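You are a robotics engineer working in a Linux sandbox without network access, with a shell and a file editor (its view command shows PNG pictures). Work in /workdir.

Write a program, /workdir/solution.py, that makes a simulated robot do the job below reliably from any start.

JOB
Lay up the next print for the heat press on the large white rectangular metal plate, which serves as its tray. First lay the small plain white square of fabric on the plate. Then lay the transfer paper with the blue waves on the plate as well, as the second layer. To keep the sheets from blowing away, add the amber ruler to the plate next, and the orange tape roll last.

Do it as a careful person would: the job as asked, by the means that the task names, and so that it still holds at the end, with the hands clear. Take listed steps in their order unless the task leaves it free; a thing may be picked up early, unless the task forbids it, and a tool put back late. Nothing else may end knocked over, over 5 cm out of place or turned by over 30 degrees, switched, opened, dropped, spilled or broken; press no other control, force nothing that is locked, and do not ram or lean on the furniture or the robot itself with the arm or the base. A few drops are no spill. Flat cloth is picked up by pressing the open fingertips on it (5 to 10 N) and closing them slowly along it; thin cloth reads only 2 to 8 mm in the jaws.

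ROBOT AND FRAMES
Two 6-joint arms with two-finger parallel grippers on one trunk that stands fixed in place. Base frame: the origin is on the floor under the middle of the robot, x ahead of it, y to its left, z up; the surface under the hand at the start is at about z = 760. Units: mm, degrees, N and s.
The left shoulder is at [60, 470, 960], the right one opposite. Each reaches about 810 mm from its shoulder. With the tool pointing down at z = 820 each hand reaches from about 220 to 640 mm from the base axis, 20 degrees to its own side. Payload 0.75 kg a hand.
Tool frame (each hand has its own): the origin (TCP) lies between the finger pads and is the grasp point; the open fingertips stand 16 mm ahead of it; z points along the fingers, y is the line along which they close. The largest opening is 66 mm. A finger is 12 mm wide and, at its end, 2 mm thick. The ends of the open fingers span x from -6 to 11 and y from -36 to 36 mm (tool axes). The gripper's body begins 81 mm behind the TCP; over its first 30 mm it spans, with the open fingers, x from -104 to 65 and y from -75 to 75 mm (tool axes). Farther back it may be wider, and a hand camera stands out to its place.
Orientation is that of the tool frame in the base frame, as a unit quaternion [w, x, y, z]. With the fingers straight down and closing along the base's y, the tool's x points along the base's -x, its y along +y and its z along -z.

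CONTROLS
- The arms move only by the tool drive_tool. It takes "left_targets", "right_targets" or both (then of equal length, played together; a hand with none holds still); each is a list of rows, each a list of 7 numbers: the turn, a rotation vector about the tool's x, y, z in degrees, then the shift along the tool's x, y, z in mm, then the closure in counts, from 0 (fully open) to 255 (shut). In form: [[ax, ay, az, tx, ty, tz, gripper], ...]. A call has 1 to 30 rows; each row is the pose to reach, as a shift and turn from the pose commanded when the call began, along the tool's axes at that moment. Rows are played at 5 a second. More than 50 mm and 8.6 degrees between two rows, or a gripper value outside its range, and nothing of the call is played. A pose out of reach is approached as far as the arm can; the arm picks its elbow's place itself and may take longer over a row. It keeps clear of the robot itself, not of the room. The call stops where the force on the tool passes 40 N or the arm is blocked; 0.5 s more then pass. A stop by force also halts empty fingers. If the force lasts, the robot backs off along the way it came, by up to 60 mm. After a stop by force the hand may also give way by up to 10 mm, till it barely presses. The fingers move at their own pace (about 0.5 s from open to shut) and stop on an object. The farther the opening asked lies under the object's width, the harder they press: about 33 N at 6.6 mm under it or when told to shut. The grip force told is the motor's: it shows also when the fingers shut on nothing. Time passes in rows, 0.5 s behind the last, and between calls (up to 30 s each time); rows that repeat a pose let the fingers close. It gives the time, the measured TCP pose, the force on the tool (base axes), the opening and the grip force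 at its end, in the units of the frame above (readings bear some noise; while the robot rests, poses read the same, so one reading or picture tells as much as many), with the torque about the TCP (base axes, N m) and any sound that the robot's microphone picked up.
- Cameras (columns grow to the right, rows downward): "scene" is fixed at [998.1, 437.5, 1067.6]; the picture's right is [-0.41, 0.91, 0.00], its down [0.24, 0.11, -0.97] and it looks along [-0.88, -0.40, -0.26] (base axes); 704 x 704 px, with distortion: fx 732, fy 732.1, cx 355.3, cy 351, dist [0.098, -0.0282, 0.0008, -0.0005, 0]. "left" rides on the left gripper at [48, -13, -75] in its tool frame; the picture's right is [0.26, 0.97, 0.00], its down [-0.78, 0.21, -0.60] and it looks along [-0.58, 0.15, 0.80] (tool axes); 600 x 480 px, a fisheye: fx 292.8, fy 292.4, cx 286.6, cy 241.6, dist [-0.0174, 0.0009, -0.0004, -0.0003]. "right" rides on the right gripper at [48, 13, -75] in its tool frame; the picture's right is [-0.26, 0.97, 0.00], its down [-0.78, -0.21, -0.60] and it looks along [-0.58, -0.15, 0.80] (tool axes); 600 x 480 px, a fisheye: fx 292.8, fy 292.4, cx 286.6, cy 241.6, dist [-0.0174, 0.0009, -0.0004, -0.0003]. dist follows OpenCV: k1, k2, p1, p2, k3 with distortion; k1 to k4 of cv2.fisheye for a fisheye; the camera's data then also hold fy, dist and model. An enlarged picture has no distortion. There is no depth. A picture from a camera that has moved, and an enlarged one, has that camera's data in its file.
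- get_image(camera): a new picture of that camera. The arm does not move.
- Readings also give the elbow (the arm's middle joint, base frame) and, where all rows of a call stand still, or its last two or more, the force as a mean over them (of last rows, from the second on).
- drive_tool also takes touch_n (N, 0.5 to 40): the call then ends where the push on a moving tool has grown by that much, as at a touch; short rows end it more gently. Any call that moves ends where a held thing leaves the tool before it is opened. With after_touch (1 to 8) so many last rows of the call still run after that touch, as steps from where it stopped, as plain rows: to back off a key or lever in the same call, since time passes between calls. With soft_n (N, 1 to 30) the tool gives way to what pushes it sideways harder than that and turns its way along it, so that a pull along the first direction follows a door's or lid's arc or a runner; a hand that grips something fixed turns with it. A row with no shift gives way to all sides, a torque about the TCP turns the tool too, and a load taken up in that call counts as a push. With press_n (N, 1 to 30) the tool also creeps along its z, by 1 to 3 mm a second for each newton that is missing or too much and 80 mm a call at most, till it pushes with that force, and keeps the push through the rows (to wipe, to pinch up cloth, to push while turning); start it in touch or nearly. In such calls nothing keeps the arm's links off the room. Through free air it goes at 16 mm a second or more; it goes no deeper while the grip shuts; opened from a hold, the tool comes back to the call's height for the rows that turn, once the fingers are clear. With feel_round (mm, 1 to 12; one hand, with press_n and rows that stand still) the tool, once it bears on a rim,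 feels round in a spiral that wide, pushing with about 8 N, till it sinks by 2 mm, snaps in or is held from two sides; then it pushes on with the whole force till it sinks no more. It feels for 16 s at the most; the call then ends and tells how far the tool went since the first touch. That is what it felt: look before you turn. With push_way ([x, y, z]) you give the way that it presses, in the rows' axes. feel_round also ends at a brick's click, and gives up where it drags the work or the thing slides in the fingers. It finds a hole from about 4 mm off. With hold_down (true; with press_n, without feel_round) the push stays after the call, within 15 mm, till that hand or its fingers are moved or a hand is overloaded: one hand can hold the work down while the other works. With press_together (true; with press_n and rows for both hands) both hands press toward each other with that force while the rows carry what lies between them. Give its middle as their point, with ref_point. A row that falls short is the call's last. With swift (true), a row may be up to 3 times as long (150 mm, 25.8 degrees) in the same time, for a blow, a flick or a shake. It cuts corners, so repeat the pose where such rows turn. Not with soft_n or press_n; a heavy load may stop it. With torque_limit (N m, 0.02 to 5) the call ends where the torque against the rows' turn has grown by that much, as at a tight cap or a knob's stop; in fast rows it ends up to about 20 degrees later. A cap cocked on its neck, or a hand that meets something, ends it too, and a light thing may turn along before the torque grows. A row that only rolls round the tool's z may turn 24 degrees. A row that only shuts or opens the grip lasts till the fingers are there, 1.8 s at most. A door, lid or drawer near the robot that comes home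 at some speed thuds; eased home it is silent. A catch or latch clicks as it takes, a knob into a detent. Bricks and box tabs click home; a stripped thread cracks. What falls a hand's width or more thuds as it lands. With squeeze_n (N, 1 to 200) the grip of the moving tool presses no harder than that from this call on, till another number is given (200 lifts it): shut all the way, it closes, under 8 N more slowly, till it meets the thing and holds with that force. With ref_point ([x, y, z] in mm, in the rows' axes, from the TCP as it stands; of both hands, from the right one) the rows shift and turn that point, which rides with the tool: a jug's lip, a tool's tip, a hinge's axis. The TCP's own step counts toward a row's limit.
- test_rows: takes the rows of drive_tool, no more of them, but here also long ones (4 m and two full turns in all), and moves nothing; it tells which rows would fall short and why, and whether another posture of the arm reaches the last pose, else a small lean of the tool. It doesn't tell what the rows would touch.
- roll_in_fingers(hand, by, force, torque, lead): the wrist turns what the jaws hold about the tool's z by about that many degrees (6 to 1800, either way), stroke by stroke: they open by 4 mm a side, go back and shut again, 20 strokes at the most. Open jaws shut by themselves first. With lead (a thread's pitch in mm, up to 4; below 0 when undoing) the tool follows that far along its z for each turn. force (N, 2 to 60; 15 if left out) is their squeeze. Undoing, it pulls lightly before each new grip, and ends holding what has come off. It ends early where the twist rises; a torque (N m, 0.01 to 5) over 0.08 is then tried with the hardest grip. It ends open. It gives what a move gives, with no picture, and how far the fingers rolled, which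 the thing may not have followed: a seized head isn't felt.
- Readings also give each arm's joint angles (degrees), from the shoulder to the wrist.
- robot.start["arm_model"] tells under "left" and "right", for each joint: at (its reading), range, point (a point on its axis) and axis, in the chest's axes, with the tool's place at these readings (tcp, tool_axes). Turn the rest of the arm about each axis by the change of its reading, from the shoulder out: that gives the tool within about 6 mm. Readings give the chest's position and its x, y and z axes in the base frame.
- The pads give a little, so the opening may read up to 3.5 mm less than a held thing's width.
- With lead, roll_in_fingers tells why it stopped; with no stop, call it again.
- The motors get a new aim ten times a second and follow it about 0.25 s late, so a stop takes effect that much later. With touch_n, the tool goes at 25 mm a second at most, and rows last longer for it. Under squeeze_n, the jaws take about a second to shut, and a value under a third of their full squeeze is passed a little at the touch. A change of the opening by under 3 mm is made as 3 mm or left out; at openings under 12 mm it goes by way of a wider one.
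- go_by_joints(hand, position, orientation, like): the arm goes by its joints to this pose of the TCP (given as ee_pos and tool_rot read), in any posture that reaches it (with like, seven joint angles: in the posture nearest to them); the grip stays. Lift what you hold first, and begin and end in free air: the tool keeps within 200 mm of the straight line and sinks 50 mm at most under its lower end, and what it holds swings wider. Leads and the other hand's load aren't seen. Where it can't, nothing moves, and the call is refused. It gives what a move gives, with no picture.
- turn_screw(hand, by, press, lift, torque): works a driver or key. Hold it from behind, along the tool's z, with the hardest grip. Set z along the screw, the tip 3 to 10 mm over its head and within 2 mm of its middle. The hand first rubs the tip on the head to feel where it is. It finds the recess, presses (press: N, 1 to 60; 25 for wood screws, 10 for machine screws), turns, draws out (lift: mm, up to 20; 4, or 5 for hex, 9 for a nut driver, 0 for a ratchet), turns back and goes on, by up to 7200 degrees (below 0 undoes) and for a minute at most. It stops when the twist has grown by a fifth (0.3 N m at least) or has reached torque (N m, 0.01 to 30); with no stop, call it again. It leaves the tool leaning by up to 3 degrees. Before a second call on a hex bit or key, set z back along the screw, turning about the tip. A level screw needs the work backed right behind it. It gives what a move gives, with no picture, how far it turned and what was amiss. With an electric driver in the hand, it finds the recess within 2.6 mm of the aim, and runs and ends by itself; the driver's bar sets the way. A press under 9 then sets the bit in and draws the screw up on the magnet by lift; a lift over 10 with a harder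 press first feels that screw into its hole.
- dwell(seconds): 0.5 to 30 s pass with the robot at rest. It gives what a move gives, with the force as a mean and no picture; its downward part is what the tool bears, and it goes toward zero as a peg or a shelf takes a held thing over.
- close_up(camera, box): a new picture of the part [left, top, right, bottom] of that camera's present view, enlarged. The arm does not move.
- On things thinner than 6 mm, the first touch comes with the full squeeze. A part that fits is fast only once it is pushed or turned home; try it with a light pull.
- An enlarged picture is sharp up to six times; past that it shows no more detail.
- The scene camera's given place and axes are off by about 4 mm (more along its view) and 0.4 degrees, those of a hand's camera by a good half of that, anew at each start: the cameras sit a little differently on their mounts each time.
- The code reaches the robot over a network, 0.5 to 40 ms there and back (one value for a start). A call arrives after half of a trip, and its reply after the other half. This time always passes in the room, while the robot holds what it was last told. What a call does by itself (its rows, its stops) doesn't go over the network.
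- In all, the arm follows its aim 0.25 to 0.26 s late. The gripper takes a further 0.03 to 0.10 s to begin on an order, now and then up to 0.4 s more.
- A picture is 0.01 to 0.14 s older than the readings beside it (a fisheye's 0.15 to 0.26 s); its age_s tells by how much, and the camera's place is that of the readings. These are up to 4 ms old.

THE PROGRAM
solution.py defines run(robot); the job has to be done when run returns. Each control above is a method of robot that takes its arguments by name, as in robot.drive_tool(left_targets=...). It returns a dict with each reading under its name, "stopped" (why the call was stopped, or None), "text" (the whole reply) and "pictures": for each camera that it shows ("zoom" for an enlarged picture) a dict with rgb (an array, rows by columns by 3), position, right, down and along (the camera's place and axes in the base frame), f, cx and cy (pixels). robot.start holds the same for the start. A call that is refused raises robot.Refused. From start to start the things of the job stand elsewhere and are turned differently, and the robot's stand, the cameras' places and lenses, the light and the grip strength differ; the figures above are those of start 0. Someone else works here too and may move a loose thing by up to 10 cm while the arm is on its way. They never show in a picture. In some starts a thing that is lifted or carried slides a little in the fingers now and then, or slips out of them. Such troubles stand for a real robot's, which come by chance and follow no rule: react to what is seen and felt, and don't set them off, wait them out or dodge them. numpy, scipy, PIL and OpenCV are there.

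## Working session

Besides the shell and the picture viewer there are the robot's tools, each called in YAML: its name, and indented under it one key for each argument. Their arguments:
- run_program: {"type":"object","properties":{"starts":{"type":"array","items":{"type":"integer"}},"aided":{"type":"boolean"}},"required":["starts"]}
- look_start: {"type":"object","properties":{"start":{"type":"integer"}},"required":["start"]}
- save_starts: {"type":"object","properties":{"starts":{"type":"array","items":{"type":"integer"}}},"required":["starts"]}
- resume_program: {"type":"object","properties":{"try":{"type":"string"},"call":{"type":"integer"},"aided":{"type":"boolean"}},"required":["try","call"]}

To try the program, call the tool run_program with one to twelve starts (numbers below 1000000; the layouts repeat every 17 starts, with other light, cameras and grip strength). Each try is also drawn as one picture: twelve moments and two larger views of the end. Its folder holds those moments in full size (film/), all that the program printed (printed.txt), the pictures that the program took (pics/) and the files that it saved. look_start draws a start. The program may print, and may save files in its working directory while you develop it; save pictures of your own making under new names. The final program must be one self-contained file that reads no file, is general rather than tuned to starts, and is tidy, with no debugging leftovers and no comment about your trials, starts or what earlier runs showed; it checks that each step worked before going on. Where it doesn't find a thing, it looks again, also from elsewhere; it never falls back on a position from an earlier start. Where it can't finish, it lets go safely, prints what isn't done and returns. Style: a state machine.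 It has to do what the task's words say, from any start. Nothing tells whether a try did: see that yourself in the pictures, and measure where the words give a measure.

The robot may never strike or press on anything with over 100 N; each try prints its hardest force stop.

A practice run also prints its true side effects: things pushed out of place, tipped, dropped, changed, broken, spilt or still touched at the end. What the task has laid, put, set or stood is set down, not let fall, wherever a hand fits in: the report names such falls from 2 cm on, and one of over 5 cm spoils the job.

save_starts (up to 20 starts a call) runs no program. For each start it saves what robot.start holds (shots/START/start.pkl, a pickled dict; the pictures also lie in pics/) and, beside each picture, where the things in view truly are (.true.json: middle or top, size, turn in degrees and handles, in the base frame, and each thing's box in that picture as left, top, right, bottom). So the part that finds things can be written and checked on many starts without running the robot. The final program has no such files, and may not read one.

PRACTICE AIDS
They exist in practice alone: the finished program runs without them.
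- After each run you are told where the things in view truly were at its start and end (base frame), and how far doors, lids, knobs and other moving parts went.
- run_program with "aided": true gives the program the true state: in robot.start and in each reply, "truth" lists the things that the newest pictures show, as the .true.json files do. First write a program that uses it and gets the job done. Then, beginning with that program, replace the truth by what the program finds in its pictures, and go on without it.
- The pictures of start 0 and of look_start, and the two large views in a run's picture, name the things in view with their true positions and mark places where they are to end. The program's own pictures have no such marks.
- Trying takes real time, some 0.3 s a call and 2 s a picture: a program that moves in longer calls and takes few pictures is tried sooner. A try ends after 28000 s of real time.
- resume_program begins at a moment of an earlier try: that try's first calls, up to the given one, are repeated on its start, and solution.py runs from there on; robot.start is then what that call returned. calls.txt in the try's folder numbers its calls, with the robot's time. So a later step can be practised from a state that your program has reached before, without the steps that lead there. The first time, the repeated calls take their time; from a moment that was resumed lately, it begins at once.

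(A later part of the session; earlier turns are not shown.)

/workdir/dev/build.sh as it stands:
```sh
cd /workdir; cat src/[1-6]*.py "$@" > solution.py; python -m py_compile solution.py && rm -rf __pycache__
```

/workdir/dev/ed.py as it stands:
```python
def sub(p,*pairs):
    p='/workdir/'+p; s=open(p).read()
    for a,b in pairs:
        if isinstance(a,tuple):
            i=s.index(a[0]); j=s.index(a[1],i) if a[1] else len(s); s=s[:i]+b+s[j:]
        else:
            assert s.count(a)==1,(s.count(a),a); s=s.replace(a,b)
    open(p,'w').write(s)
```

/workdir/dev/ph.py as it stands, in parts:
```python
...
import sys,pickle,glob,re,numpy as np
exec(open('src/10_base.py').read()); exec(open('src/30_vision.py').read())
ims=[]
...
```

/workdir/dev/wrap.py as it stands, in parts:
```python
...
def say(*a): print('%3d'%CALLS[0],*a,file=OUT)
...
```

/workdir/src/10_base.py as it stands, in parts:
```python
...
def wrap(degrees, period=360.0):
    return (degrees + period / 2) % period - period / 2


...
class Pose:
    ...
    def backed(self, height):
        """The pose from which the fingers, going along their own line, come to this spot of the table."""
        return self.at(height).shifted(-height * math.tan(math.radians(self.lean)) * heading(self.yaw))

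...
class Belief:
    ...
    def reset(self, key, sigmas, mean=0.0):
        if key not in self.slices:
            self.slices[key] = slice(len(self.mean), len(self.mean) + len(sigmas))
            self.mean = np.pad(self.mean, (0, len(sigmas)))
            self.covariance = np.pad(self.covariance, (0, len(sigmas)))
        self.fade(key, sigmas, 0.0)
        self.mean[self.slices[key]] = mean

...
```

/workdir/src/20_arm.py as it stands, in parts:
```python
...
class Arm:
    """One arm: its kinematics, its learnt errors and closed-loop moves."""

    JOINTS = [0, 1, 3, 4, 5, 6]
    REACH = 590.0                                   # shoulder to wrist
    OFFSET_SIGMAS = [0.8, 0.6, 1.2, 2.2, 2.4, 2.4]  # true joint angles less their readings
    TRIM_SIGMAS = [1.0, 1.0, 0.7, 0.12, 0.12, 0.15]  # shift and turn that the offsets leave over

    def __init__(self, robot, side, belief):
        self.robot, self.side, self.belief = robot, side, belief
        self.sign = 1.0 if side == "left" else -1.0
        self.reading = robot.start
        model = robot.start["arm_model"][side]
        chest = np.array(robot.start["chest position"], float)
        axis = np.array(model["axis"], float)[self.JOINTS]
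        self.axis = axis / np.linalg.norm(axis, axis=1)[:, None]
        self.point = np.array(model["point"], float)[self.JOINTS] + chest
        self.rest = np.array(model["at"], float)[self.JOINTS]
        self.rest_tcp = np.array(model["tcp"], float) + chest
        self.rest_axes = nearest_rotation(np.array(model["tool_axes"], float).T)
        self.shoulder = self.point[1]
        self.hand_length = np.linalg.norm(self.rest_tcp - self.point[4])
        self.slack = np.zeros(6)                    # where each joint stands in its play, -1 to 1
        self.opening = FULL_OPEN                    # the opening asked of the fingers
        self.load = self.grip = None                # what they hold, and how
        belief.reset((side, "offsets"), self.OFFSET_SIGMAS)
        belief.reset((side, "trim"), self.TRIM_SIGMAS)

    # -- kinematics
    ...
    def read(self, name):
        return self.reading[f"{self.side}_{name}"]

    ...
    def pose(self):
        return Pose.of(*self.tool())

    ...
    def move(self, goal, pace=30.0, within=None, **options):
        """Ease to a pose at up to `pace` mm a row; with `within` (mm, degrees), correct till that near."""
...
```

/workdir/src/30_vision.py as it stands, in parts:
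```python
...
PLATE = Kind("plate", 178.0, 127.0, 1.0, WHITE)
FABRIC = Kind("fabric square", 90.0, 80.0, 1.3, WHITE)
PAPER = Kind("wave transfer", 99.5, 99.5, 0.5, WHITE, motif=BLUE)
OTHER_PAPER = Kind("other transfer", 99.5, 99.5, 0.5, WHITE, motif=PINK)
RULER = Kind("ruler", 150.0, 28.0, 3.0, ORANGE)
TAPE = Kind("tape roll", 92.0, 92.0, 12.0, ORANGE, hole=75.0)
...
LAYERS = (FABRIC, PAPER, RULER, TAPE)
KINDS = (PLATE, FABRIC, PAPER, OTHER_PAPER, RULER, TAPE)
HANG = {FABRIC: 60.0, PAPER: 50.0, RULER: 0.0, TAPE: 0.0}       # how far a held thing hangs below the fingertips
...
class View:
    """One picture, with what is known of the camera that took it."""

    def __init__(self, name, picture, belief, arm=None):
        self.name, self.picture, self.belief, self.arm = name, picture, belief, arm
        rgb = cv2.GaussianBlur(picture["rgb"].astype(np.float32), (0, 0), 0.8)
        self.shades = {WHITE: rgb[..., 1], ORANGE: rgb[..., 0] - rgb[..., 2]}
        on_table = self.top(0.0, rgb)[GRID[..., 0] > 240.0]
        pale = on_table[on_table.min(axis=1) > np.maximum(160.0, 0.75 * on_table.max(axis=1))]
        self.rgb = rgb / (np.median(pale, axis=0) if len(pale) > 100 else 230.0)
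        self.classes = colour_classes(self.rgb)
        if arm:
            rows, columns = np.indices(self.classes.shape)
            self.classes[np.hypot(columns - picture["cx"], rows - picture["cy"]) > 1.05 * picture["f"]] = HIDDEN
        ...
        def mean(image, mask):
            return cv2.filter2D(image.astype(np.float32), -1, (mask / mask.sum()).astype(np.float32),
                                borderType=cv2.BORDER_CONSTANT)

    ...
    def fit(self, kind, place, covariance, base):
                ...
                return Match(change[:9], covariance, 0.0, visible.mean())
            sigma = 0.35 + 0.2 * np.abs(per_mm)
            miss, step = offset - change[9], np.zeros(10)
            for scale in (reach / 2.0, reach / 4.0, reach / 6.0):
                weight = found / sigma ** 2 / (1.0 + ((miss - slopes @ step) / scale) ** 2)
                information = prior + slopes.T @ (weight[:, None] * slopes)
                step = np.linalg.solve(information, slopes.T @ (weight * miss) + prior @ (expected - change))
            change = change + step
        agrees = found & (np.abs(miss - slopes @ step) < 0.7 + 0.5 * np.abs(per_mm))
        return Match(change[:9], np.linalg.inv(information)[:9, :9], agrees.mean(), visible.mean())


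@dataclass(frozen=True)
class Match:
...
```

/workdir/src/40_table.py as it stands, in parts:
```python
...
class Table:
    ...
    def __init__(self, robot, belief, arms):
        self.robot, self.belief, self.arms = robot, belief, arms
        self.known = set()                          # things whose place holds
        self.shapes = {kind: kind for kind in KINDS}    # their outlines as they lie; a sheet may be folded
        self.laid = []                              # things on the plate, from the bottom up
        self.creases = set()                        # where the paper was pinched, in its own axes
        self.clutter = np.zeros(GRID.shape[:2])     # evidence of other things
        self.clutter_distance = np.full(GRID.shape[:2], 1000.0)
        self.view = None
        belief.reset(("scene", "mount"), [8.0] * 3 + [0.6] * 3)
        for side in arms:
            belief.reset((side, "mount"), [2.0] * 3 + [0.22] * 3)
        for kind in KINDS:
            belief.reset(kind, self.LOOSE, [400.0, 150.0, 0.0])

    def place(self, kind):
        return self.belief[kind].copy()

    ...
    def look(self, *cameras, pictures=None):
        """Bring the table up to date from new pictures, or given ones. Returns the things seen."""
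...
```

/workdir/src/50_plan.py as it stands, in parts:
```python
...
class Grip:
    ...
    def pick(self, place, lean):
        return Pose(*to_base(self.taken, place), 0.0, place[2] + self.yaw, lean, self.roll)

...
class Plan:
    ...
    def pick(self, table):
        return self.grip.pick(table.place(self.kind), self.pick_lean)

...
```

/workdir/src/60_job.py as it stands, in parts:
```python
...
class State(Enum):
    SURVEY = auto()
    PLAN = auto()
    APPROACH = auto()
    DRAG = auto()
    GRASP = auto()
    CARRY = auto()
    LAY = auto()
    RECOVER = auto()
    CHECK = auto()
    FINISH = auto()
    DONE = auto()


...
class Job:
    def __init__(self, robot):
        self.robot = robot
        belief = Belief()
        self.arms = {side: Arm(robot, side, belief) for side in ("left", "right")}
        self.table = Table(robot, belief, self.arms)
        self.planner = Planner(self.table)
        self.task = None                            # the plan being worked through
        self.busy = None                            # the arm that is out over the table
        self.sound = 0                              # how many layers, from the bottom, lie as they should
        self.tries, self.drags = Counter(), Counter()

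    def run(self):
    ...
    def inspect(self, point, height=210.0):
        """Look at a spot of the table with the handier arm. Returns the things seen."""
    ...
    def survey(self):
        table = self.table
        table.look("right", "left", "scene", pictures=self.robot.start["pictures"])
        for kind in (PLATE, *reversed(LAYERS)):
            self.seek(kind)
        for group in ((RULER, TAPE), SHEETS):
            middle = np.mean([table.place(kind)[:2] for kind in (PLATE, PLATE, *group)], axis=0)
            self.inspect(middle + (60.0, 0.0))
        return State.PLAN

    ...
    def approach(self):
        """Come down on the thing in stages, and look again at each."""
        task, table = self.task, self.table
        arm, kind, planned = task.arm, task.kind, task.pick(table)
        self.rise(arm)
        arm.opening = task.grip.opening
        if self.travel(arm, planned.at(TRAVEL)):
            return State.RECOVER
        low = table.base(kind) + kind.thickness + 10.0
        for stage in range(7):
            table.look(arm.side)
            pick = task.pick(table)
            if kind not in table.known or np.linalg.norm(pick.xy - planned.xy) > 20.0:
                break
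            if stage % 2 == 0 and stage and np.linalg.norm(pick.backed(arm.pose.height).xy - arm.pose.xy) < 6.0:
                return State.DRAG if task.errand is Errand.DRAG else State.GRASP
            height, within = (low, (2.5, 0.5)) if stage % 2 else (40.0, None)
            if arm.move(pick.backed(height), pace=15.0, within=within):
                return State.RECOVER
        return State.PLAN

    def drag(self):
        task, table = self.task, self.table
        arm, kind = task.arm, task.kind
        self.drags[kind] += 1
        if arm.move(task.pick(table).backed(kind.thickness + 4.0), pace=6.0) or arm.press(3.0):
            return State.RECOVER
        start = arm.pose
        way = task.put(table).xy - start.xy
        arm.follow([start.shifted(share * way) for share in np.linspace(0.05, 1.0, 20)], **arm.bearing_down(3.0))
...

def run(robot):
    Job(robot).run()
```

```bash
cd /workdir && cut -c1-190 runs/026_start316/out.txt | head -50; ls runs/026_start316; cat dev/vp.py
```

```text
  0    look r pla[-12, 103] rul[78, 267] | unk ['fab', 'wav', 'oth', 'tap'] (340.1 -61.3 h258.8 y-3.2 l-1.9 r7.64)
  0    look l fab[-6, -7] wav[-6, -3] tap[1, -3] | unk ['pla', 'oth'] (371.2 193.9 h196.9 y-0.5 l-0.5 r1.89)
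  0    look s fab[-3, 0] wav[-3, 0] tap[-2, 1] pla[-3, 1] | unk ['oth'] 
  1    move r (330.0 -400.0 h220.0 y15.0 l5.0 r0.00) err -0.2 1.7 h-3.8 y0.3 r0.38 w65.9
  2    move l (518.0 214.8 h210.0 y-20.3 l4.0 r0.00) err -1.3 -0.3 h-2.7 y0.0 r-0.04 w65.9
  3    look l pla[-3, 0] fab[-3, -1] wav[-3, 0] tap[-3, 0] oth[-2, 0] | unk [] (517.5 214.7 h206.2 y-20.3 l3.3 r-0.12)
  4    move l (427.4 25.3 h210.0 y-33.9 l20.0 r0.00) err -0.5 0.3 h-1.7 y0.1 r0.33 w65.9
  5    look l pla[-3, -2] fab[-2, -2] wav[-3, -2] tap[-2, -1] | unk [] (426.0 24.2 h208.0 y-33.8 l19.5 r0.27)
  5 SURVEY -> PLAN 
  5 PLAN -> APPROACH LAY fabric square right grip [-0.0, -18.0] y180 o28 lean 10/35 berth [0.0, 0.0, 24.0] tw 54/-37 st 534/552 cost 12.6
  6    move l (330.0 480.0 h220.0 y-15.0 l5.0 r0.00) err 0.8 -2.3 h-6.9 y-0.3 r-1.12 w65.9
  7    move r (469.6 -93.4 h95.0 y93.9 l10.0 r0.00) err -1.3 -2.8 h-5.0 y0.1 r0.38 w28.1
  8    look r rul[99, 275] | unk ['pla', 'fab', 'wav'] (464.3 -83.4 h68.8 y87.2 l11.0 r1.77)
  8       L fab at 490 -90 y-86 onplate 43 -140 y4 open 1.00 top 1 cz [1, 1, 1, 1]
  8 APPROACH -> PLAN 
  9    look s tap[-2, -1] pla[-3, -1] fab[-3, -2] | unk ['wav'] 
  9 PLAN -> APPROACH LAY fabric square right grip [-0.0, -18.0] y180 o28 lean 10/35 berth [0.0, 0.0, 24.0] tw 54/-37 st 533/552 cost 12.6
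 10    move r (464.3 -83.4 h95.0 y87.2 l11.0 r1.77) err 0.7 0.7 h-1.3 y-0.1 r-0.06 w28.1
 11    move r (469.5 -93.3 h95.0 y93.9 l10.0 r0.00) err 0.7 1.1 h2.8 y-0.1 r-0.18 w28.1
 12    look r  | unk ['pla', 'fab', 'wav'] (470.2 -92.2 h97.8 y-266.1 l10.3 r-0.18)
 12       L fab at 490 -90 y-86 onplate 43 -140 y4 open 1.00 top 1 cz [1, 1, 1, 1]
 12 APPROACH -> PLAN 
 13    look s tap[-2, -1] pla[-3, -1] fab[-3, -2] | unk ['wav'] 
 13 PLAN -> APPROACH LAY fabric square right grip [-0.0, -18.0] y180 o28 lean 10/35 berth [0.0, 0.0, 24.0] tw 54/-37 st 533/552 cost 12.6
 14    move r (469.4 -93.4 h95.0 y93.9 l10.0 r0.00) err -2.3 -3.2 h-2.8 y0.3 r0.39 w28.1
 15    look r  | unk ['pla', 'fab', 'wav'] (467.2 -96.7 h92.2 y-265.8 l9.5 r0.39)
 15       L fab at 490 -90 y-86 onplate 43 -140 y4 open 1.00 top 1 cz [1, 1, 1, 1]
 15 APPROACH -> PLAN 
 16    look s tap[-2, -1] pla[-3, -1] fab[-3, -2] | unk ['wav'] 
 16 PLAN -> APPROACH LAY fabric square right grip [-0.0, -18.0] y180 o28 lean 10/35 berth [0.0, 0.0, 24.0] tw 54/-37 st 533/552 cost 12.6
 17    move r (469.4 -93.5 h95.0 y93.9 l10.0 r0.00) err -1.1 -1.8 h-1.1 y-0.1 r0.30 w28.1
 18    look r  | unk ['pla', 'fab', 'wav'] (468.3 -95.3 h93.9 y-266.1 l9.9 r0.30)
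 18       L fab at 490 -90 y-86 onplate 43 -140 y4 open 1.00 top 1 cz [1, 1, 1, 1]
 18 APPROACH -> PLAN 
 19    look s tap[-2, -1] pla[-3, -1] fab[-3, -2] | unk ['wav'] 
 19 PLAN -> APPROACH LAY fabric square right grip [-0.0, -18.0] y180 o28 lean 10/35 berth [0.0, 0.0, 24.0] tw 54/-37 st 533/552 cost 12.6
 20    move r (469.5 -93.5 h95.0 y93.9 l10.0 r0.00) err -0.2 0.1 h0.5 y-0.1 r0.15 w28.1
 21    look r  | unk ['pla', 'fab', 'wav'] (469.3 -93.4 h95.5 y-266.1 l10.2 r0.15)
 21       L fab at 490 -90 y-86 onplate 43 -140 y4 open 1.00 top 1 cz [1, 1, 1, 1]
 21 APPROACH -> PLAN 
 22    look s tap[-2, -1] pla[-3, -1] fab[-3, -2] | unk ['wav'] 
 22 PLAN -> APPROACH LAY fabric square right grip [-0.0, -18.0] y180 o28 lean 10/35 berth [0.0, 0.0, 24.0] tw 54/-37 st 533/552 cost 12.6
 23    move r (469.5 -93.6 h95.0 y93.9 l10.0 r0.00) err 1.4 1.4 h0.7 y-0.1 r-0.07 w28.1
 24    look r  | unk ['pla', 'fab', 'wav'] (470.9 -92.2 h95.7 y-266.1 l10.1 r-0.07)
 24       L fab at 490 -90 y-86 onplate 43 -140 y4 open 1.00 top 1 cz [1, 1, 1, 1]
 24 APPROACH -> PLAN 
 25    look s tap[-2, -1] pla[-3, -1] fab[-3, -2] | unk ['wav'] 
 25 PLAN -> APPROACH LAY fabric square right grip [-0.0, -18.0] y180 o28 lean 10/35 berth [0.0, 0.0, 24.0] tw 54/-37 st 533/552 cost 12.6
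 26    move r (469.5 -93.6 h95.0 y93.9 l10.0 r0.00) err 1.7 1.5 h1.2 y0.3 r-0.39 w28.1
 27    look r  | unk ['pla', 'fab', 'wav'] (471.1 -92.1 h96.2 y-265.8 l10.2 r-0.39)
calls.txt
clutter.png
film
film.png
fol.pkl
log.pkl
out.txt
pics
printed.txt
solution.py
v000_left.jpg
v000_right.jpg
v000_scene.jpg
v003_left.jpg
v005_left.jpg
v008_right.jpg
v009_scene.jpg
v012_right.jpg
v013_scene.jpg
v015_right.jpg
v016_scene.jpg
v018_right.jpg
v019_scene.jpg
v021_right.jpg
v022_scene.jpg
v024_right.jpg
v025_scene.jpg
v027_right.jpg
v028_scene.jpg
v030_right.jpg
v031_scene.jpg
v033_right.jpg
v034_scene.jpg
v036_right.jpg
v037_scene.jpg
v039_right.jpg
v040_scene.jpg
v042_right.jpg
# vp.py cols run:start:call[:x0,y0,x1,y1] ... montage of logged pictures
import sys,pickle,cv2,numpy as np
cols=int(sys.argv[1]); ims=[]; L={}
for a in sys.argv[2:]:
    p=a.split(':'); f=f'runs/{p[0]}_start{p[1]}/log.pkl'
    if f not in L: L[f]=pickle.load(open(f,'rb'))[1]
    im=[r for r in L[f] if int(r[0][1:])<=int(p[2])][-1][3]['rgb']
    if len(p)>3: x0,y0,x1,y1=map(int,p[3].split(',')); im=im[y0:y1,x0:x1]
    im=cv2.resize(im,(450,360),interpolation=cv2.INTER_CUBIC); cv2.putText(im,':'.join(p[:3]),(4,14),0,.45,(255,255,0)); ims.append(im)
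while len(ims)%cols: ims.append(ims[0]*0)
cv2.imwrite('dev/m.png',np.vstack([np.hstack(ims[i:i+cols]) for i in range(0,len(ims),cols)])[...,::-1])
```

```bash
cd /workdir && tail -3 runs/026_start316/out.txt; python - <<'E'
import cv2,numpy as np
d='runs/026_start316/'
a=[cv2.imread(d+n) for n in ('v000_right.jpg','v000_left.jpg','v008_right.jpg','v012_right.jpg')]
cv2.imwrite('dev/m.png',np.vstack([np.hstack(a[:2]),np.hstack(a[2:])]))
E
ls shots | wc -l; ls shots | tr '\n' ' '; ls dev
```

```text
 43 END pla at 447 50 y0 onpla fab 43 -140 y4 open 1.00 top 1 cz [1, 1, 1, 1] | wav -77 -140 y-5 open 1.00 top 0 cz [0, 0, 0, 0] | rul 21 245 y-19 z [0, 3] tilt 0 | tap -10 131 y9 z [0, 12] tilt 0
 43 left [ 0.2  0.1 -0.7 -0.9  1.9  1.4] [ 0.45  0.28 -1.14  0.04  0.07 -0.01]
 43 right [ 0.1 -0.5 -2.4  7.8 -4.3  8.6] [11.51 -6.38 -0.61 -0.53  0.71  0.17]
17
0 1 10 11 12 13 14 15 16 2 3 4 5 6 7 8 9 an1.py
an2.py
an3.py
an4.py
an5.py
an6.py
an7.py
an8.py
build.sh
cams.py
cl.py
e1.py
e2.py
e3.py
e4.py
e5.py
e6.py
e7.py
e8.py
e9.py
ed.py
fc.py
fh.py
fit0.py
fr.py
fr2.py
geo.py
gl.py
gl2.py
hands_left.png
hands_right.png
m.png
mont.py
ph.py
pl.py
plot.py
pw.py
roll.py
rp.py
s.sh
scenes0.png
scenes1.png
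scenes2.png
sh.py
stat.py
stop1.py
stopn.py
summ.py
tb.py
tc.py
te.py
tops.png
tops.py
tp.py
tv.py
var1.py
vp.py
wrap.py
xlib.py
xr.py
zm.py
```

View /workdir/dev/m.png

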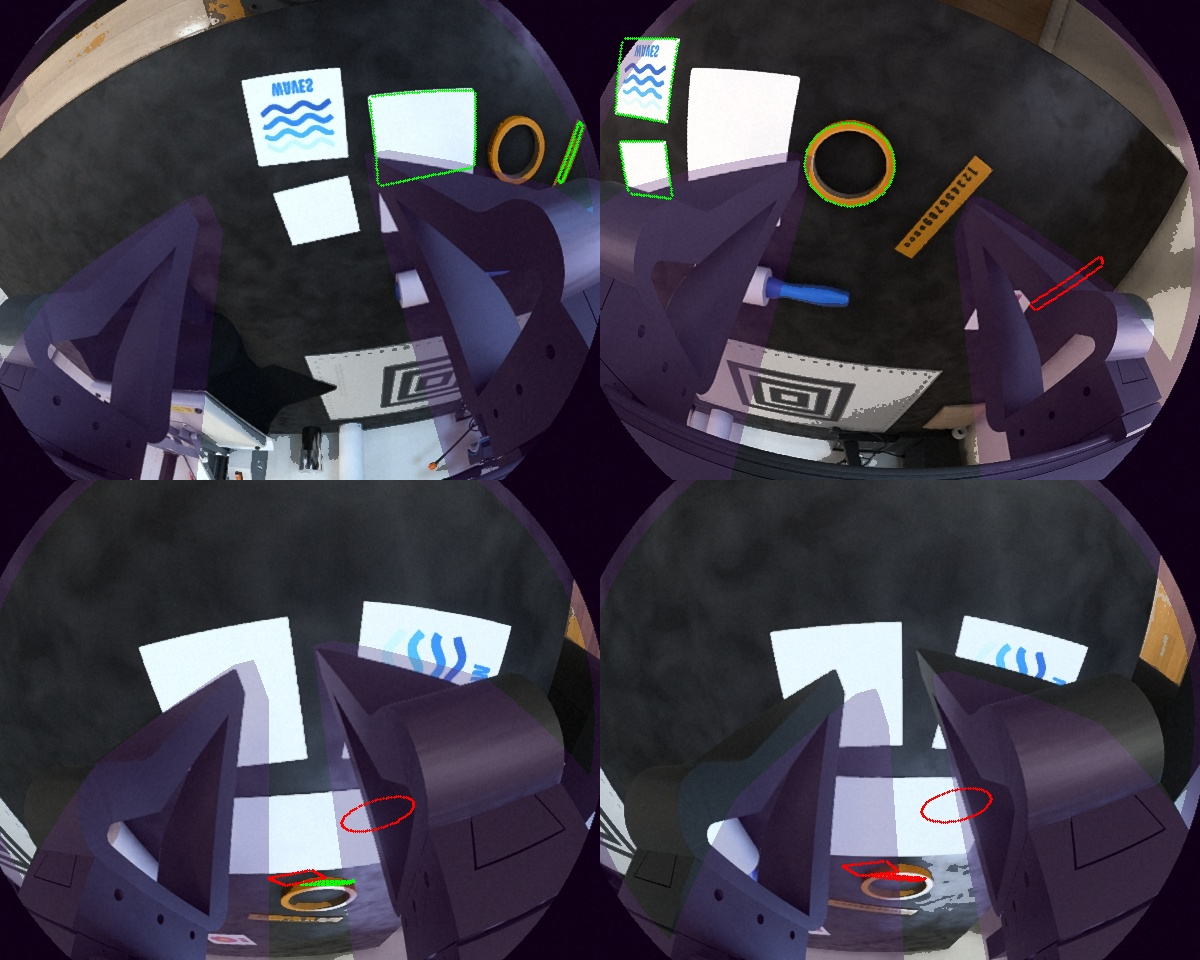

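save_starts:
  starts: [316,400,401,402,403,404,405,406,407,408,409,410,411,412,413,414,415,416,417,418]

```text
shots/316: start.pkl, pics/000_scene.true.json, pics/000_right.true.json, pics/000_left.true.json
shots/400: start.pkl, pics/000_scene.true.json, pics/000_right.true.json, pics/000_left.true.json
shots/401: start.pkl, pics/000_scene.true.json, pics/000_right.true.json, pics/000_left.true.json
shots/402: start.pkl, pics/000_scene.true.json, pics/000_right.true.json, pics/000_left.true.json
shots/403: start.pkl, pics/000_scene.true.json, pics/000_right.true.json, pics/000_left.true.json
shots/404: start.pkl, pics/000_scene.true.json, pics/000_right.true.json, pics/000_left.true.json
shots/405: start.pkl, pics/000_scene.true.json, pics/000_right.true.json, pics/000_left.true.json
shots/406: start.pkl, pics/000_scene.true.json, pics/000_right.true.json, pics/000_left.true.json
shots/407: start.pkl, pics/000_scene.true.json, pics/000_right.true.json, pics/000_left.true.json
shots/408: start.pkl, pics/000_scene.true.json, pics/000_right.true.json, pics/000_left.true.json
shots/409: start.pkl, pics/000_scene.true.json, pics/000_right.true.json, pics/000_left.true.json
shots/410: start.pkl, pics/000_scene.true.json, pics/000_right.true.json, pics/000_left.true.json
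shots/411: start.pkl, pics/000_scene.true.json, pics/000_right.true.json, pics/000_left.true.json
shots/412: start.pkl, pics/000_scene.true.json, pics/000_right.true.json, pics/000_left.true.json
shots/413: start.pkl, pics/000_scene.true.json, pics/000_right.true.json, pics/000_left.true.json
shots/414: start.pkl, pics/000_scene.true.json, pics/000_right.true.json, pics/000_left.true.json
shots/415: start.pkl, pics/000_scene.true.json, pics/000_right.true.json, pics/000_left.true.json
shots/416: start.pkl, pics/000_scene.true.json, pics/000_right.true.json, pics/000_left.true.json
shots/417: start.pkl, pics/000_scene.true.json, pics/000_right.true.json, pics/000_left.true.json
shots/418: start.pkl, pics/000_scene.true.json, pics/000_right.true.json, pics/000_left.true.json
```

```bash
cd /workdir && ls runs | wc -l; ls runs/*/log.pkl | wc -l; ls shots/0; cat dev/tp.py; nproc; free -g
```

```text
137
119
pics
start.pkl
# offline planning on the true layouts
import sys,pickle,glob,json,time,numpy as np
sys.path.insert(0,'.')
import solution as S
N={S.PLATE:'blank photo plate',S.FABRIC:'blank fabric patch',S.PAPER:'wave transfer',S.RULER:'amber ruler',S.TAPE:'heat tape roll'}
class R: pass
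import os; SH=np.array(eval(os.environ.get('SH','0,0,0')))
for s in map(int,sys.argv[1:]) if sys.argv[1:] else range(17):
    T={}
    for f in glob.glob(f'shots/{s}/pics/*.true.json')+glob.glob(f'shots/{s}/*.true.json'):
        d=json.load(open(f)); d=d if isinstance(d,list) else d.get('things',d)
        for t in d: T[t['name']]=t
    r=R(); r.start=pickle.load(open(f'shots/{s}/start.pkl','rb')); j=S.Job(r); tb=j.table
    for k,n in N.items():
        t=T[n]
        if 'own_corners' in t: c=np.array(t['own_corners']); p=np.r_[c.mean(0)[:2],S.bearing(c[1]-c[0]+c[2]-c[3])]
        else: p=np.r_[t['centre'][:2],t['yaw']+(90 if k is S.PLATE else 0)]
        tb.expect(k,p+SH)
    o='%2d'%s; t0=time.time()
    for k in S.LAYERS:
        p=j.planner.plan(S.Errand.LAY,k,True); c=j.planner.pick_cost(p)+j.planner.berth_cost(p)+j.planner.put_cost(p) if p else 0
        if not p: o+=' | none'; continue
        o+=' | %s %4.1f l%2d/%2d s%d/%d'%(p.arm.side[0],c,p.pick_lean,p.put_lean,p.arm.stretch(p.pick(tb)),p.arm.stretch(p.put(tb)))+(' k%3d'%S.wrap(p.berth[2],90) if k in S.SHEETS else '')
        if p.errand!=S.Errand.LAY: o+=' DRAG %s'%(p.berth,)
        if k is S.PAPER:
            al,ac=S.spin(p.grip.held,p.berth[2]); tb.creases.add(round(S.bearing(p.grip.held))%360); o+=' c%2d'%(np.sign(ac) if abs(ac)>abs(al) else 0)
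        if k is S.RULER: o+=' v%3d'%p.berth[1]
        tb.expect(k,p.target(tb)); tb.laid.append(k)
    print(o,'%.0fs'%(time.time()-t0))
2
               total        used        free      shared  buff/cache   available
Mem:               3           0           3           0           0           3
Swap:              0           0           0
```

save_starts:
  starts: [419,420,421,422,423,424,425,426,427,428,429,430,431,432,433,434,435,436,437,438]

```text
shots/419: start.pkl, pics/000_scene.true.json, pics/000_right.true.json, pics/000_left.true.json
shots/420: start.pkl, pics/000_scene.true.json, pics/000_right.true.json, pics/000_left.true.json
shots/421: start.pkl, pics/000_scene.true.json, pics/000_right.true.json, pics/000_left.true.json
shots/422: start.pkl, pics/000_scene.true.json, pics/000_right.true.json, pics/000_left.true.json
shots/423: start.pkl, pics/000_scene.true.json, pics/000_right.true.json, pics/000_left.true.json
shots/424: start.pkl, pics/000_scene.true.json, pics/000_right.true.json, pics/000_left.true.json
shots/425: start.pkl, pics/000_scene.true.json, pics/000_right.true.json, pics/000_left.true.json
shots/426: start.pkl, pics/000_scene.true.json, pics/000_right.true.json, pics/000_left.true.json
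shots/427: start.pkl, pics/000_scene.true.json, pics/000_right.true.json, pics/000_left.true.json
shots/428: start.pkl, pics/000_scene.true.json, pics/000_right.true.json, pics/000_left.true.json
shots/429: start.pkl, pics/000_scene.true.json, pics/000_right.true.json, pics/000_left.true.json
shots/430: start.pkl, pics/000_scene.true.json, pics/000_right.true.json, pics/000_left.true.json
shots/431: start.pkl, pics/000_scene.true.json, pics/000_right.true.json, pics/000_left.true.json
shots/432: start.pkl, pics/000_scene.true.json, pics/000_right.true.json, pics/000_left.true.json
shots/433: start.pkl, pics/000_scene.true.json, pics/000_right.true.json, pics/000_left.true.json
shots/434: start.pkl, pics/000_scene.true.json, pics/000_right.true.json, pics/000_left.true.json
shots/435: start.pkl, pics/000_scene.true.json, pics/000_right.true.json, pics/000_left.true.json
shots/436: start.pkl, pics/000_scene.true.json, pics/000_right.true.json, pics/000_left.true.json
shots/437: start.pkl, pics/000_scene.true.json, pics/000_right.true.json, pics/000_left.true.json
shots/438: start.pkl, pics/000_scene.true.json, pics/000_right.true.json, pics/000_left.true.json
```

save_starts:
  starts: [439,440,441,442,443,444,445,446,447,448,449,450,451,452,453,454,455,456,457,458]

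```text
shots/439: start.pkl, pics/000_scene.true.json, pics/000_right.true.json, pics/000_left.true.json
shots/440: start.pkl, pics/000_scene.true.json, pics/000_right.true.json, pics/000_left.true.json
shots/441: start.pkl, pics/000_scene.true.json, pics/000_right.true.json, pics/000_left.true.json
shots/442: start.pkl, pics/000_scene.true.json, pics/000_right.true.json, pics/000_left.true.json
shots/443: start.pkl, pics/000_scene.true.json, pics/000_right.true.json, pics/000_left.true.json
shots/444: start.pkl, pics/000_scene.true.json, pics/000_right.true.json, pics/000_left.true.json
shots/445: start.pkl, pics/000_scene.true.json, pics/000_right.true.json, pics/000_left.true.json
shots/446: start.pkl, pics/000_scene.true.json, pics/000_right.true.json, pics/000_left.true.json
shots/447: start.pkl, pics/000_scene.true.json, pics/000_right.true.json, pics/000_left.true.json
shots/448: start.pkl, pics/000_scene.true.json, pics/000_right.true.json, pics/000_left.true.json
shots/449: start.pkl, pics/000_scene.true.json, pics/000_right.true.json, pics/000_left.true.json
shots/450: start.pkl, pics/000_scene.true.json, pics/000_right.true.json, pics/000_left.true.json
shots/451: start.pkl, pics/000_scene.true.json, pics/000_right.true.json, pics/000_left.true.json
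shots/452: start.pkl, pics/000_scene.true.json, pics/000_right.true.json, pics/000_left.true.json
shots/453: start.pkl, pics/000_scene.true.json, pics/000_right.true.json, pics/000_left.true.json
shots/454: start.pkl, pics/000_scene.true.json, pics/000_right.true.json, pics/000_left.true.json
shots/455: start.pkl, pics/000_scene.true.json, pics/000_right.true.json, pics/000_left.true.json
shots/456: start.pkl, pics/000_scene.true.json, pics/000_right.true.json, pics/000_left.true.json
shots/457: start.pkl, pics/000_scene.true.json, pics/000_right.true.json, pics/000_left.true.json
shots/458: start.pkl, pics/000_scene.true.json, pics/000_right.true.json, pics/000_left.true.json
```

```bash
cd /workdir && ls shots | wc -l && ls runs/*/log.pkl | sed 's/.*start//; s/\/.*//' | sort -n | uniq | wc -l; python - <<'E'
import pickle
s,rec=pickle.load(open('runs/026_start316/log.pkl','rb'))
print(s.keys()); print([t['name'] for t in s['truth']]); print(s['truth'][0])
print(rec[3][2].keys())
E
```

```text
77
80
dict_keys(['stopped', 'text', 't', 'left_ee_pos', 'left_tool_rot', 'left_force', 'left_wrist_torque', 'left_width', 'left_finger_force', 'left_joint angles', 'left_elbow', 'right_ee_pos', 'right_tool_rot', 'right_force', 'right_wrist_torque', 'right_width', 'right_finger_force', 'right_joint angles', 'right_elbow', 'chest position', 'chest axes', 'truth', 'pictures', 'arm_model'])
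['blank fabric patch', 'blank photo plate', 'wave transfer', 'amber ruler', 'heat tape roll', 'lint roller', 'sticky roll', 'flower transfer']
{'name': 'blank fabric patch', 'centre': [490.0, -90.0, 761.0], 'corners': [[533.0, -132.0, 761.0], [527.0, -42.0, 761.0], [447.0, -48.0, 761.0], [453.0, -138.0, 761.0]], 'top_z': 761.0, 'own_corners': [[447.0, -48.0, 761.0], [453.0, -138.0, 761.0], [533.0, -132.0, 761.0], [527.0, -42.0, 761.0]], 'lies_open': 1.0}
dict_keys(['stopped', 'text', 't', 'left_ee_pos', 'left_tool_rot', 'left_force', 'left_mean force', 'left_wrist_torque', 'left_width', 'left_finger_force', 'left_joint angles', 'left_elbow', 'right_ee_pos', 'right_tool_rot', 'right_force', 'right_mean force', 'right_wrist_torque', 'right_width', 'right_finger_force', 'right_joint angles', 'right_elbow', "left joints allow a turn about the tool's z of", 'chest position', 'chest axes', 'truth'])
```

```bash
cd /workdir && python - <<'E'
import glob,pickle
for f in sorted(glob.glob('runs/*/log.pkl')+glob.glob('shots/*/start.pkl')):
    st=pickle.load(open(f,'rb')); st=st[0] if isinstance(st,tuple) else st
    if not isinstance(st.get('arm_model'),dict): print(f,type(st.get('arm_model')),str(st.get('arm_model'))[:200],st['t'])
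E
```

```text
Traceback (most recent call last):
  File "<stdin>", line 4, in <module>
AttributeError: 'list' object has no attribute 'get'
```

```bash
cd /workdir && python - <<'E'
import glob,pickle
for f in sorted(glob.glob('runs/*/log.pkl')+glob.glob('shots/*/start.pkl')):
    st=pickle.load(open(f,'rb')); st=st[0] if isinstance(st,tuple) else st
    if not isinstance(st,dict): print(f,type(st))
    elif not isinstance(st.get('arm_model'),dict): print(f,'model',type(st.get('arm_model')))
E
```

```text
runs/003_start4/log.pkl <class 'list'>
runs/004_start0/log.pkl <class 'list'>
runs/006_start0/log.pkl <class 'list'>
runs/006_start17/log.pkl <class 'list'>
runs/006_start34/log.pkl <class 'list'>
runs/006_start51/log.pkl <class 'list'>
runs/007_start0/log.pkl <class 'list'>
runs/007_start102/log.pkl <class 'list'>
runs/007_start119/log.pkl <class 'list'>
runs/007_start17/log.pkl <class 'list'>
runs/007_start34/log.pkl <class 'list'>
runs/007_start51/log.pkl <class 'list'>
runs/007_start68/log.pkl <class 'list'>
runs/007_start85/log.pkl <class 'list'>
```

```bash
cd /workdir && sed -i "s#for f in glob.glob('runs/\*/log.pkl'):#for f in [f for f in glob.glob('runs/*/log.pkl') if f>'runs/008']:#" dev/fl.py && time python dev/fl.py rls; time python dev/fl.py srl
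```

```text
140 starts 1602 matches; good chi pct [  0.8     4.     19.696 183.9  ]
high chi [(10, 'l', 'tap', 23.2, 65.4, 4, 2), (188, 'l', 'tap', 20.8, 32.8, 17, 1), (214, 's', 'fab', 26.0, 54.3, 2, 0), (214, 's', 'wav', 19.0, 32.8, 4, 1), (214, 's', 'tap', 28.9, 98.4, 4, 1), (228, 's', 'pla', 143.9, 180.3, 7, 6), (228, 's', 'wav', 28.6, 35.5, 15, 7), (231, 'r', 'tap', 19.4, 20.7, 21, 2), (231, 'l', 'tap', 19.6, 98.6, 6, -2), (234, 's', 'pla', 148.9, 202.6, 5, 5), (234, 's', 'wav', 27.2, 33.1, 15, 6), (408, 's', 'wav', 36.6, 39.7, 9, -3), (408, 's', 'pla', 126.2, 127.0, 15, -1), (425, 'r', 'wav', 22.6, 24.1, 7, -3), (425, 's', 'wav', 25.0, 42.2, 5, 0), (432, 's', 'pla', 183.9, 244.0, 11, 8), (432, 's', 'wav', 32.9, 42.2, 14, 8), (450, 'l', 'tap', 27.6, 39.6, 17, 1), (450, 'l', 'pla', 16.2, 16.3, 14, 0), (451, 'r', 'rul', 33.4, 48.7, 24, 1)]
bad [(316, 'r', 'pla', 30.0, 60.5, 107, 85), (316, 'r', 'rul', 1.2, 4.6, 278, -15), (408, 'r', 'fab', 1.6, 3.1, 22, 87), (408, 's', 'fab', 40.8, 48.1, 25, 89), (425, 'r', 'fab', 11.2, 15.6, 22, 89), (425, 's', 'fab', 20.6, 35.4, 1, 90), (440, 'r', 'rul', 0.1, 0.2, 78, 2), (451, 'r', 'fab', 2.6, 5.5, 38, -90), (451, 'l', 'rul', 25.1, 35.2, 51, -2)]
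pla unknown 0 err pct [ 4.  8. 13.]; fab unknown 0 err pct [ 4.  9. 18.]; wav unknown 0 err pct [ 4.5  9.  15. ]; rul unknown 4 err pct [  5.   10.5 278. ]; tap unknown 4 err pct [ 5. 10. 48.]; 
end bad [(194, 'tap', (26, -2)), (228, 'rul', (41, 6)), (234, 'oth', (45, 5)), (234, 'rul', (34, 6)), (316, 'rul', (278, -15)), (408, 'fab', (16, 89)), (425, 'fab', (7, 89)), (432, 'tap', (48, 2)), (432, 'rul', (54, 8)), (434, 'rul', (27, -1)), (451, 'fab', (16, -90)), (451, 'rul', (51, -2))]
arm chi [(16.7, 260), (24.9, 451), (30.0, 234), (30.4, 228), (32.6, 316), (43.0, 432)]
140 starts 1677 matches; good chi pct [ 0.9    4.3   22.593 49.3  ]
high chi [(7, 'l', 'rul', 18.4, 19.0, 7, 2), (171, 'l', 'tap', 26.7, 411.7, 9, -1), (181, 's', 'tap', 33.8, 36.8, 40, -2), (188, 'l', 'tap', 23.8, 151.2, 9, -2), (194, 's', 'tap', 20.7, 21.9, 41, 2), (214, 's', 'tap', 38.6, 39.5, 35, 2), (228, 's', 'tap', 24.7, 27.6, 37, 2), (228, 'l', 'tap', 18.1, 37.8, 14, -2), (229, 's', 'tap', 38.9, 39.5, 23, 2), (231, 'r', 'tap', 16.7, 17.6, 16, 2), (231, 'l', 'tap', 21.7, 94.6, 2, -2), (234, 'r', 'wav', 20.3, 31.3, 7, 7), (237, 's', 'tap', 25.2, 25.6, 23, 0), (237, 'l', 'tap', 32.1, 278.0, 3, -1), (238, 's', 'tap', 22.1, 22.4, 4, 0), (238, 'l', 'tap', 27.1, 114.5, 4, -1), (245, 's', 'tap', 24.9, 28.0, 40, 2), (262, 's', 'tap', 16.5, 17.0, 20, -2), (277, 's', 'tap', 18.7, 19.6, 29, -2), (400, 's', 'tap', 49.3, 52.4, 36, 0), (417, 's', 'tap', 43.1, 46.5, 41, -1), (421, 's', 'tap', 17.4, 17.8, 21, 2), (426, 's', 'tap', 20.4, 21.3, 27, 1), (426, 'l', 'tap', 38.4, 170.2, 7, 1), (431, 's', 'tap', 25.2, 25.6, 26, -2), (436, 's', 'tap', 17.1, 17.7, 34, -1), (436, 'l', 'tap', 17.6, 361.1, 12, 2), (449, 's', 'tap', 24.8, 25.7, 31, -2), (449, 'l', 'tap', 26.1, 183.2, 11, 2), (450, 'l', 'tap', 27.6, 83.6, 10, 2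)]
bad [(234, 's', 'pla', 90.0, 122.1, 73, 7), (234, 's', 'fab', 5.6, 5.6, 9, -83), (234, 's', 'rul', 0.1, 0.1, 137, 7), (316, 'r', 'rul', 0.1, 0.2, 53, 0), (440, 'r', 'rul', 0.1, 0.2, 62, 0)]
pla unknown 0 err pct [ 5.  7. 12.]; fab unknown 0 err pct [ 5.  8. 15.]; wav unknown 0 err pct [ 5.  8. 15.]; rul unknown 5 err pct [ 5.  9. 21.]; tap unknown 2 err pct [ 5. 10. 34.]; 
end bad [(194, 'tap', (32, -2)), (234, 'oth', (28, 3)), (245, 'tap', (34, 2))]
arm chi [(13.8, 226), (14.0, 447), (14.2, 426), (14.9, 5), (14.9, 175), (18.6, 260)]
real	2m49.138s
user	5m25.574s
sys	0m1.633s

real	2m43.367s
user	5m14.820s
sys	0m3.107s
```

```bash
cd /workdir && grep -n "KINDS" src/*.py && python - <<'E'
import sys
sys.path.insert(0,'dev')
from ed import sub
sub('src/30_vision.py',
 ("""        agrees = found & (np.abs(miss - slopes @ step) < 0.7 + 0.5 * np.abs(per_mm))
        return Match(change[:9], np.linalg.inv(information)[:9, :9], agrees.mean(), visible.mean())
""","""        agrees = found & (np.abs(miss - slopes @ step) < 0.7 + 0.5 * np.abs(per_mm))
        credible = change[:6] @ np.linalg.solve(covariance[:6, :6], change[:6]) < self.MOST_SURPRISE
        return Match(change[:9], np.linalg.inv(information)[:9, :9], agrees.mean() * credible, visible.mean())
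"""),
 ("""    \"\"\"One picture, with what is known of the camera that took it.\"\"\"

""","""    \"\"\"One picture, with what is known of the camera that took it.\"\"\"

    MOST_SURPRISE = 16.0        # a match that moves the camera by more squared sigmas than this is a false one

"""),
 ("KINDS = (PLATE, FABRIC, PAPER, OTHER_PAPER, RULER, TAPE)","KINDS = (PAPER, PLATE, FABRIC, OTHER_PAPER, RULER, TAPE)        # the least mistakable first"))
E
sh dev/build.sh; time python dev/fl.py rls; time python dev/fl.py srl
```

```text
src/30_vision.py:86:KINDS = (PLATE, FABRIC, PAPER, OTHER_PAPER, RULER, TAPE)
src/40_table.py:15:        self.shapes = {kind: kind for kind in KINDS}    # their outlines as they lie; a sheet may be folded
src/40_table.py:24:        for kind in KINDS:
src/40_table.py:66:        free = [kind for kind in KINDS if kind not in loads and not (kind in self.laid and kind in SHEETS)]
src/60_job.py:226:        hemmed = kind not in SHEETS and table.clearance(rim_points(kind, table.place(kind), 20.0), KINDS) < 5.0
140 starts 1608 matches; good chi pct [ 0.8    3.1   10.295 14.9  ]
high chi []
bad [(434, 'l', 'rul', 0.5, 0.7, 47, -1), (440, 'r', 'rul', 0.1, 0.3, 80, 3)]
pla unknown 0 err pct [ 4.  7. 11.]; fab unknown 0 err pct [ 4.  7. 10.]; wav unknown 0 err pct [ 4.  7. 11.]; rul unknown 4 err pct [ 5.  9. 44.]; tap unknown 5 err pct [ 5.  9. 26.]; 
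end bad [(194, 'tap', (26, -2)), (434, 'rul', (44, 0))]
arm chi [(13.3, 192), (13.9, 447), (14.4, 5), (14.5, 226), (16.0, 260), (19.6, 175)]
140 starts 1656 matches; good chi pct [ 0.8  3.5  8.3 14.6]
high chi []
bad [(316, 'r', 'rul', 0.1, 0.1, 51, 0), (440, 'r', 'rul', 0.1, 0.2, 64, 0)]
pla unknown 0 err pct [ 4.   6.1 11. ]; fab unknown 0 err pct [ 4.  6. 12.]; wav unknown 0 err pct [ 4.   6.1 11. ]; rul unknown 6 err pct [ 5.  8. 14.]; tap unknown 9 err pct [ 5.  7. 14.]; 
end bad []
arm chi [(11.9, 277), (13.8, 447), (14.0, 226), (14.5, 5), (15.0, 175), (16.4, 260)]
real	3m0.469s
user	5m47.561s
sys	0m1.909s

real	2m38.533s
user	5m6.444s
sys	0m3.025s
```

```bash
cd /workdir && python - <<'E'
import sys
sys.path.insert(0,'dev')
from ed import sub
sub('src/20_arm.py',
 ("""# shift and turn that the offsets leave over
""","""# shift and turn that the offsets leave over
    MOUNT_SIGMAS = [2.0] * 3 + [0.22] * 3           # shift and turn of the camera on the hand
"""),
 ("""        belief.reset((side, "offsets"), self.OFFSET_SIGMAS)
        belief.reset((side, "trim"), self.TRIM_SIGMAS)
""","""        self.forget_errors()

    def forget_errors(self):
        self.belief.reset((self.side, "offsets"), self.OFFSET_SIGMAS)
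        self.belief.reset((self.side, "trim"), self.TRIM_SIGMAS)
        self.belief.reset((self.side, "mount"), self.MOUNT_SIGMAS)
"""))
sub('src/40_table.py',
 ("""        for side in arms:
            belief.reset((side, "mount"), [2.0] * 3 + [0.22] * 3)
""",""))
sub('src/60_job.py',
 ("""    APPROACH = auto()
""","""    APPROACH = auto()
    RECALIBRATE = auto()
"""),
 ("""table.look("right", "left", "scene", pictures""","""table.look("scene", "right", "left", pictures"""),
 ("""        self.tries, self.drags = Counter(), Counter()
""","""        self.tries, self.drags, self.misses = Counter(), Counter(), Counter()
"""),
 ("""            if arm.move(pick.backed(height), pace=15.0, within=within):
                return State.RECOVER
        return State.PLAN
""","""            if arm.move(pick.backed(height), pace=15.0, within=within):
                return State.RECOVER
        self.misses[kind] += 1
        return State.PLAN if self.misses[kind] % 2 else State.RECALIBRATE

    def recalibrate(self):
        \"\"\"The hand keeps missing the thing: learn its errors anew, from higher up.\"\"\"
        self.task.arm.forget_errors()
        self.table.look("scene")
        self.inspect(self.table.place(self.task.kind)[:2])
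        return State.PLAN
"""))
s=open('dev/wrap.py').read()
s=s.replace("def run(robot):","""_fit=View.fit
def _gfit(v,kind,place,cov,base):
    m=_fit(v,kind,place,cov,base); chi=m.change[:6]@np.linalg.solve(cov[:6,:6],m.change[:6])
    if chi>10:
        v.MOST_SURPRISE=1e9; u=_fit(v,kind,place,cov,base); del v.MOST_SURPRISE
        if u.quality>0.7 and u.support>0.2: say('      GATE' if chi>=View.MOST_SURPRISE else '      gate',v.name[0],kind.name[:3],'held' if v.arm and v.arm.load is kind else 'fresh' if cov[6,6]>200 else 'track','chi %.0f q %.2f s %.2f'%(chi,u.quality,u.support),'h%.0f'%v.arm.pose.height if v.arm else '',STATE[0])
    return m
View.fit=_gfit
def run(robot):""")
open('dev/wrap.py','w').write(s)
open('dev/bad1.py','w').write('''
_survey=Job.survey
def _bad(j):
    r=_survey(j); b=j.table.belief
    for h in j.arms:
        b.reset((h,'offsets'),[.1]*6,[0.1,-0.5,-2.4,7.8,-4.3,8.6]); b.reset((h,'mount'),[.3]*3+[.05]*3,[11.5,-6.4,-.6,-.5,.7,.17])
    return r
Job.survey=_bad
''')
E
sh dev/build.sh dev/wrap.py; cat dev/s.sh
```

```text
# s.sh RUN [pattern]: compact view of all starts of a run
for d in $(ls -d runs/$1_start* | sort -V); do echo "== $d $(tail -n1 $d/printed.txt | cut -c1-100)"; grep -E "${2:-STOP|RECOVER|END|Error| L }" $d/out.txt | cut -c1-${3:-260}; done
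```

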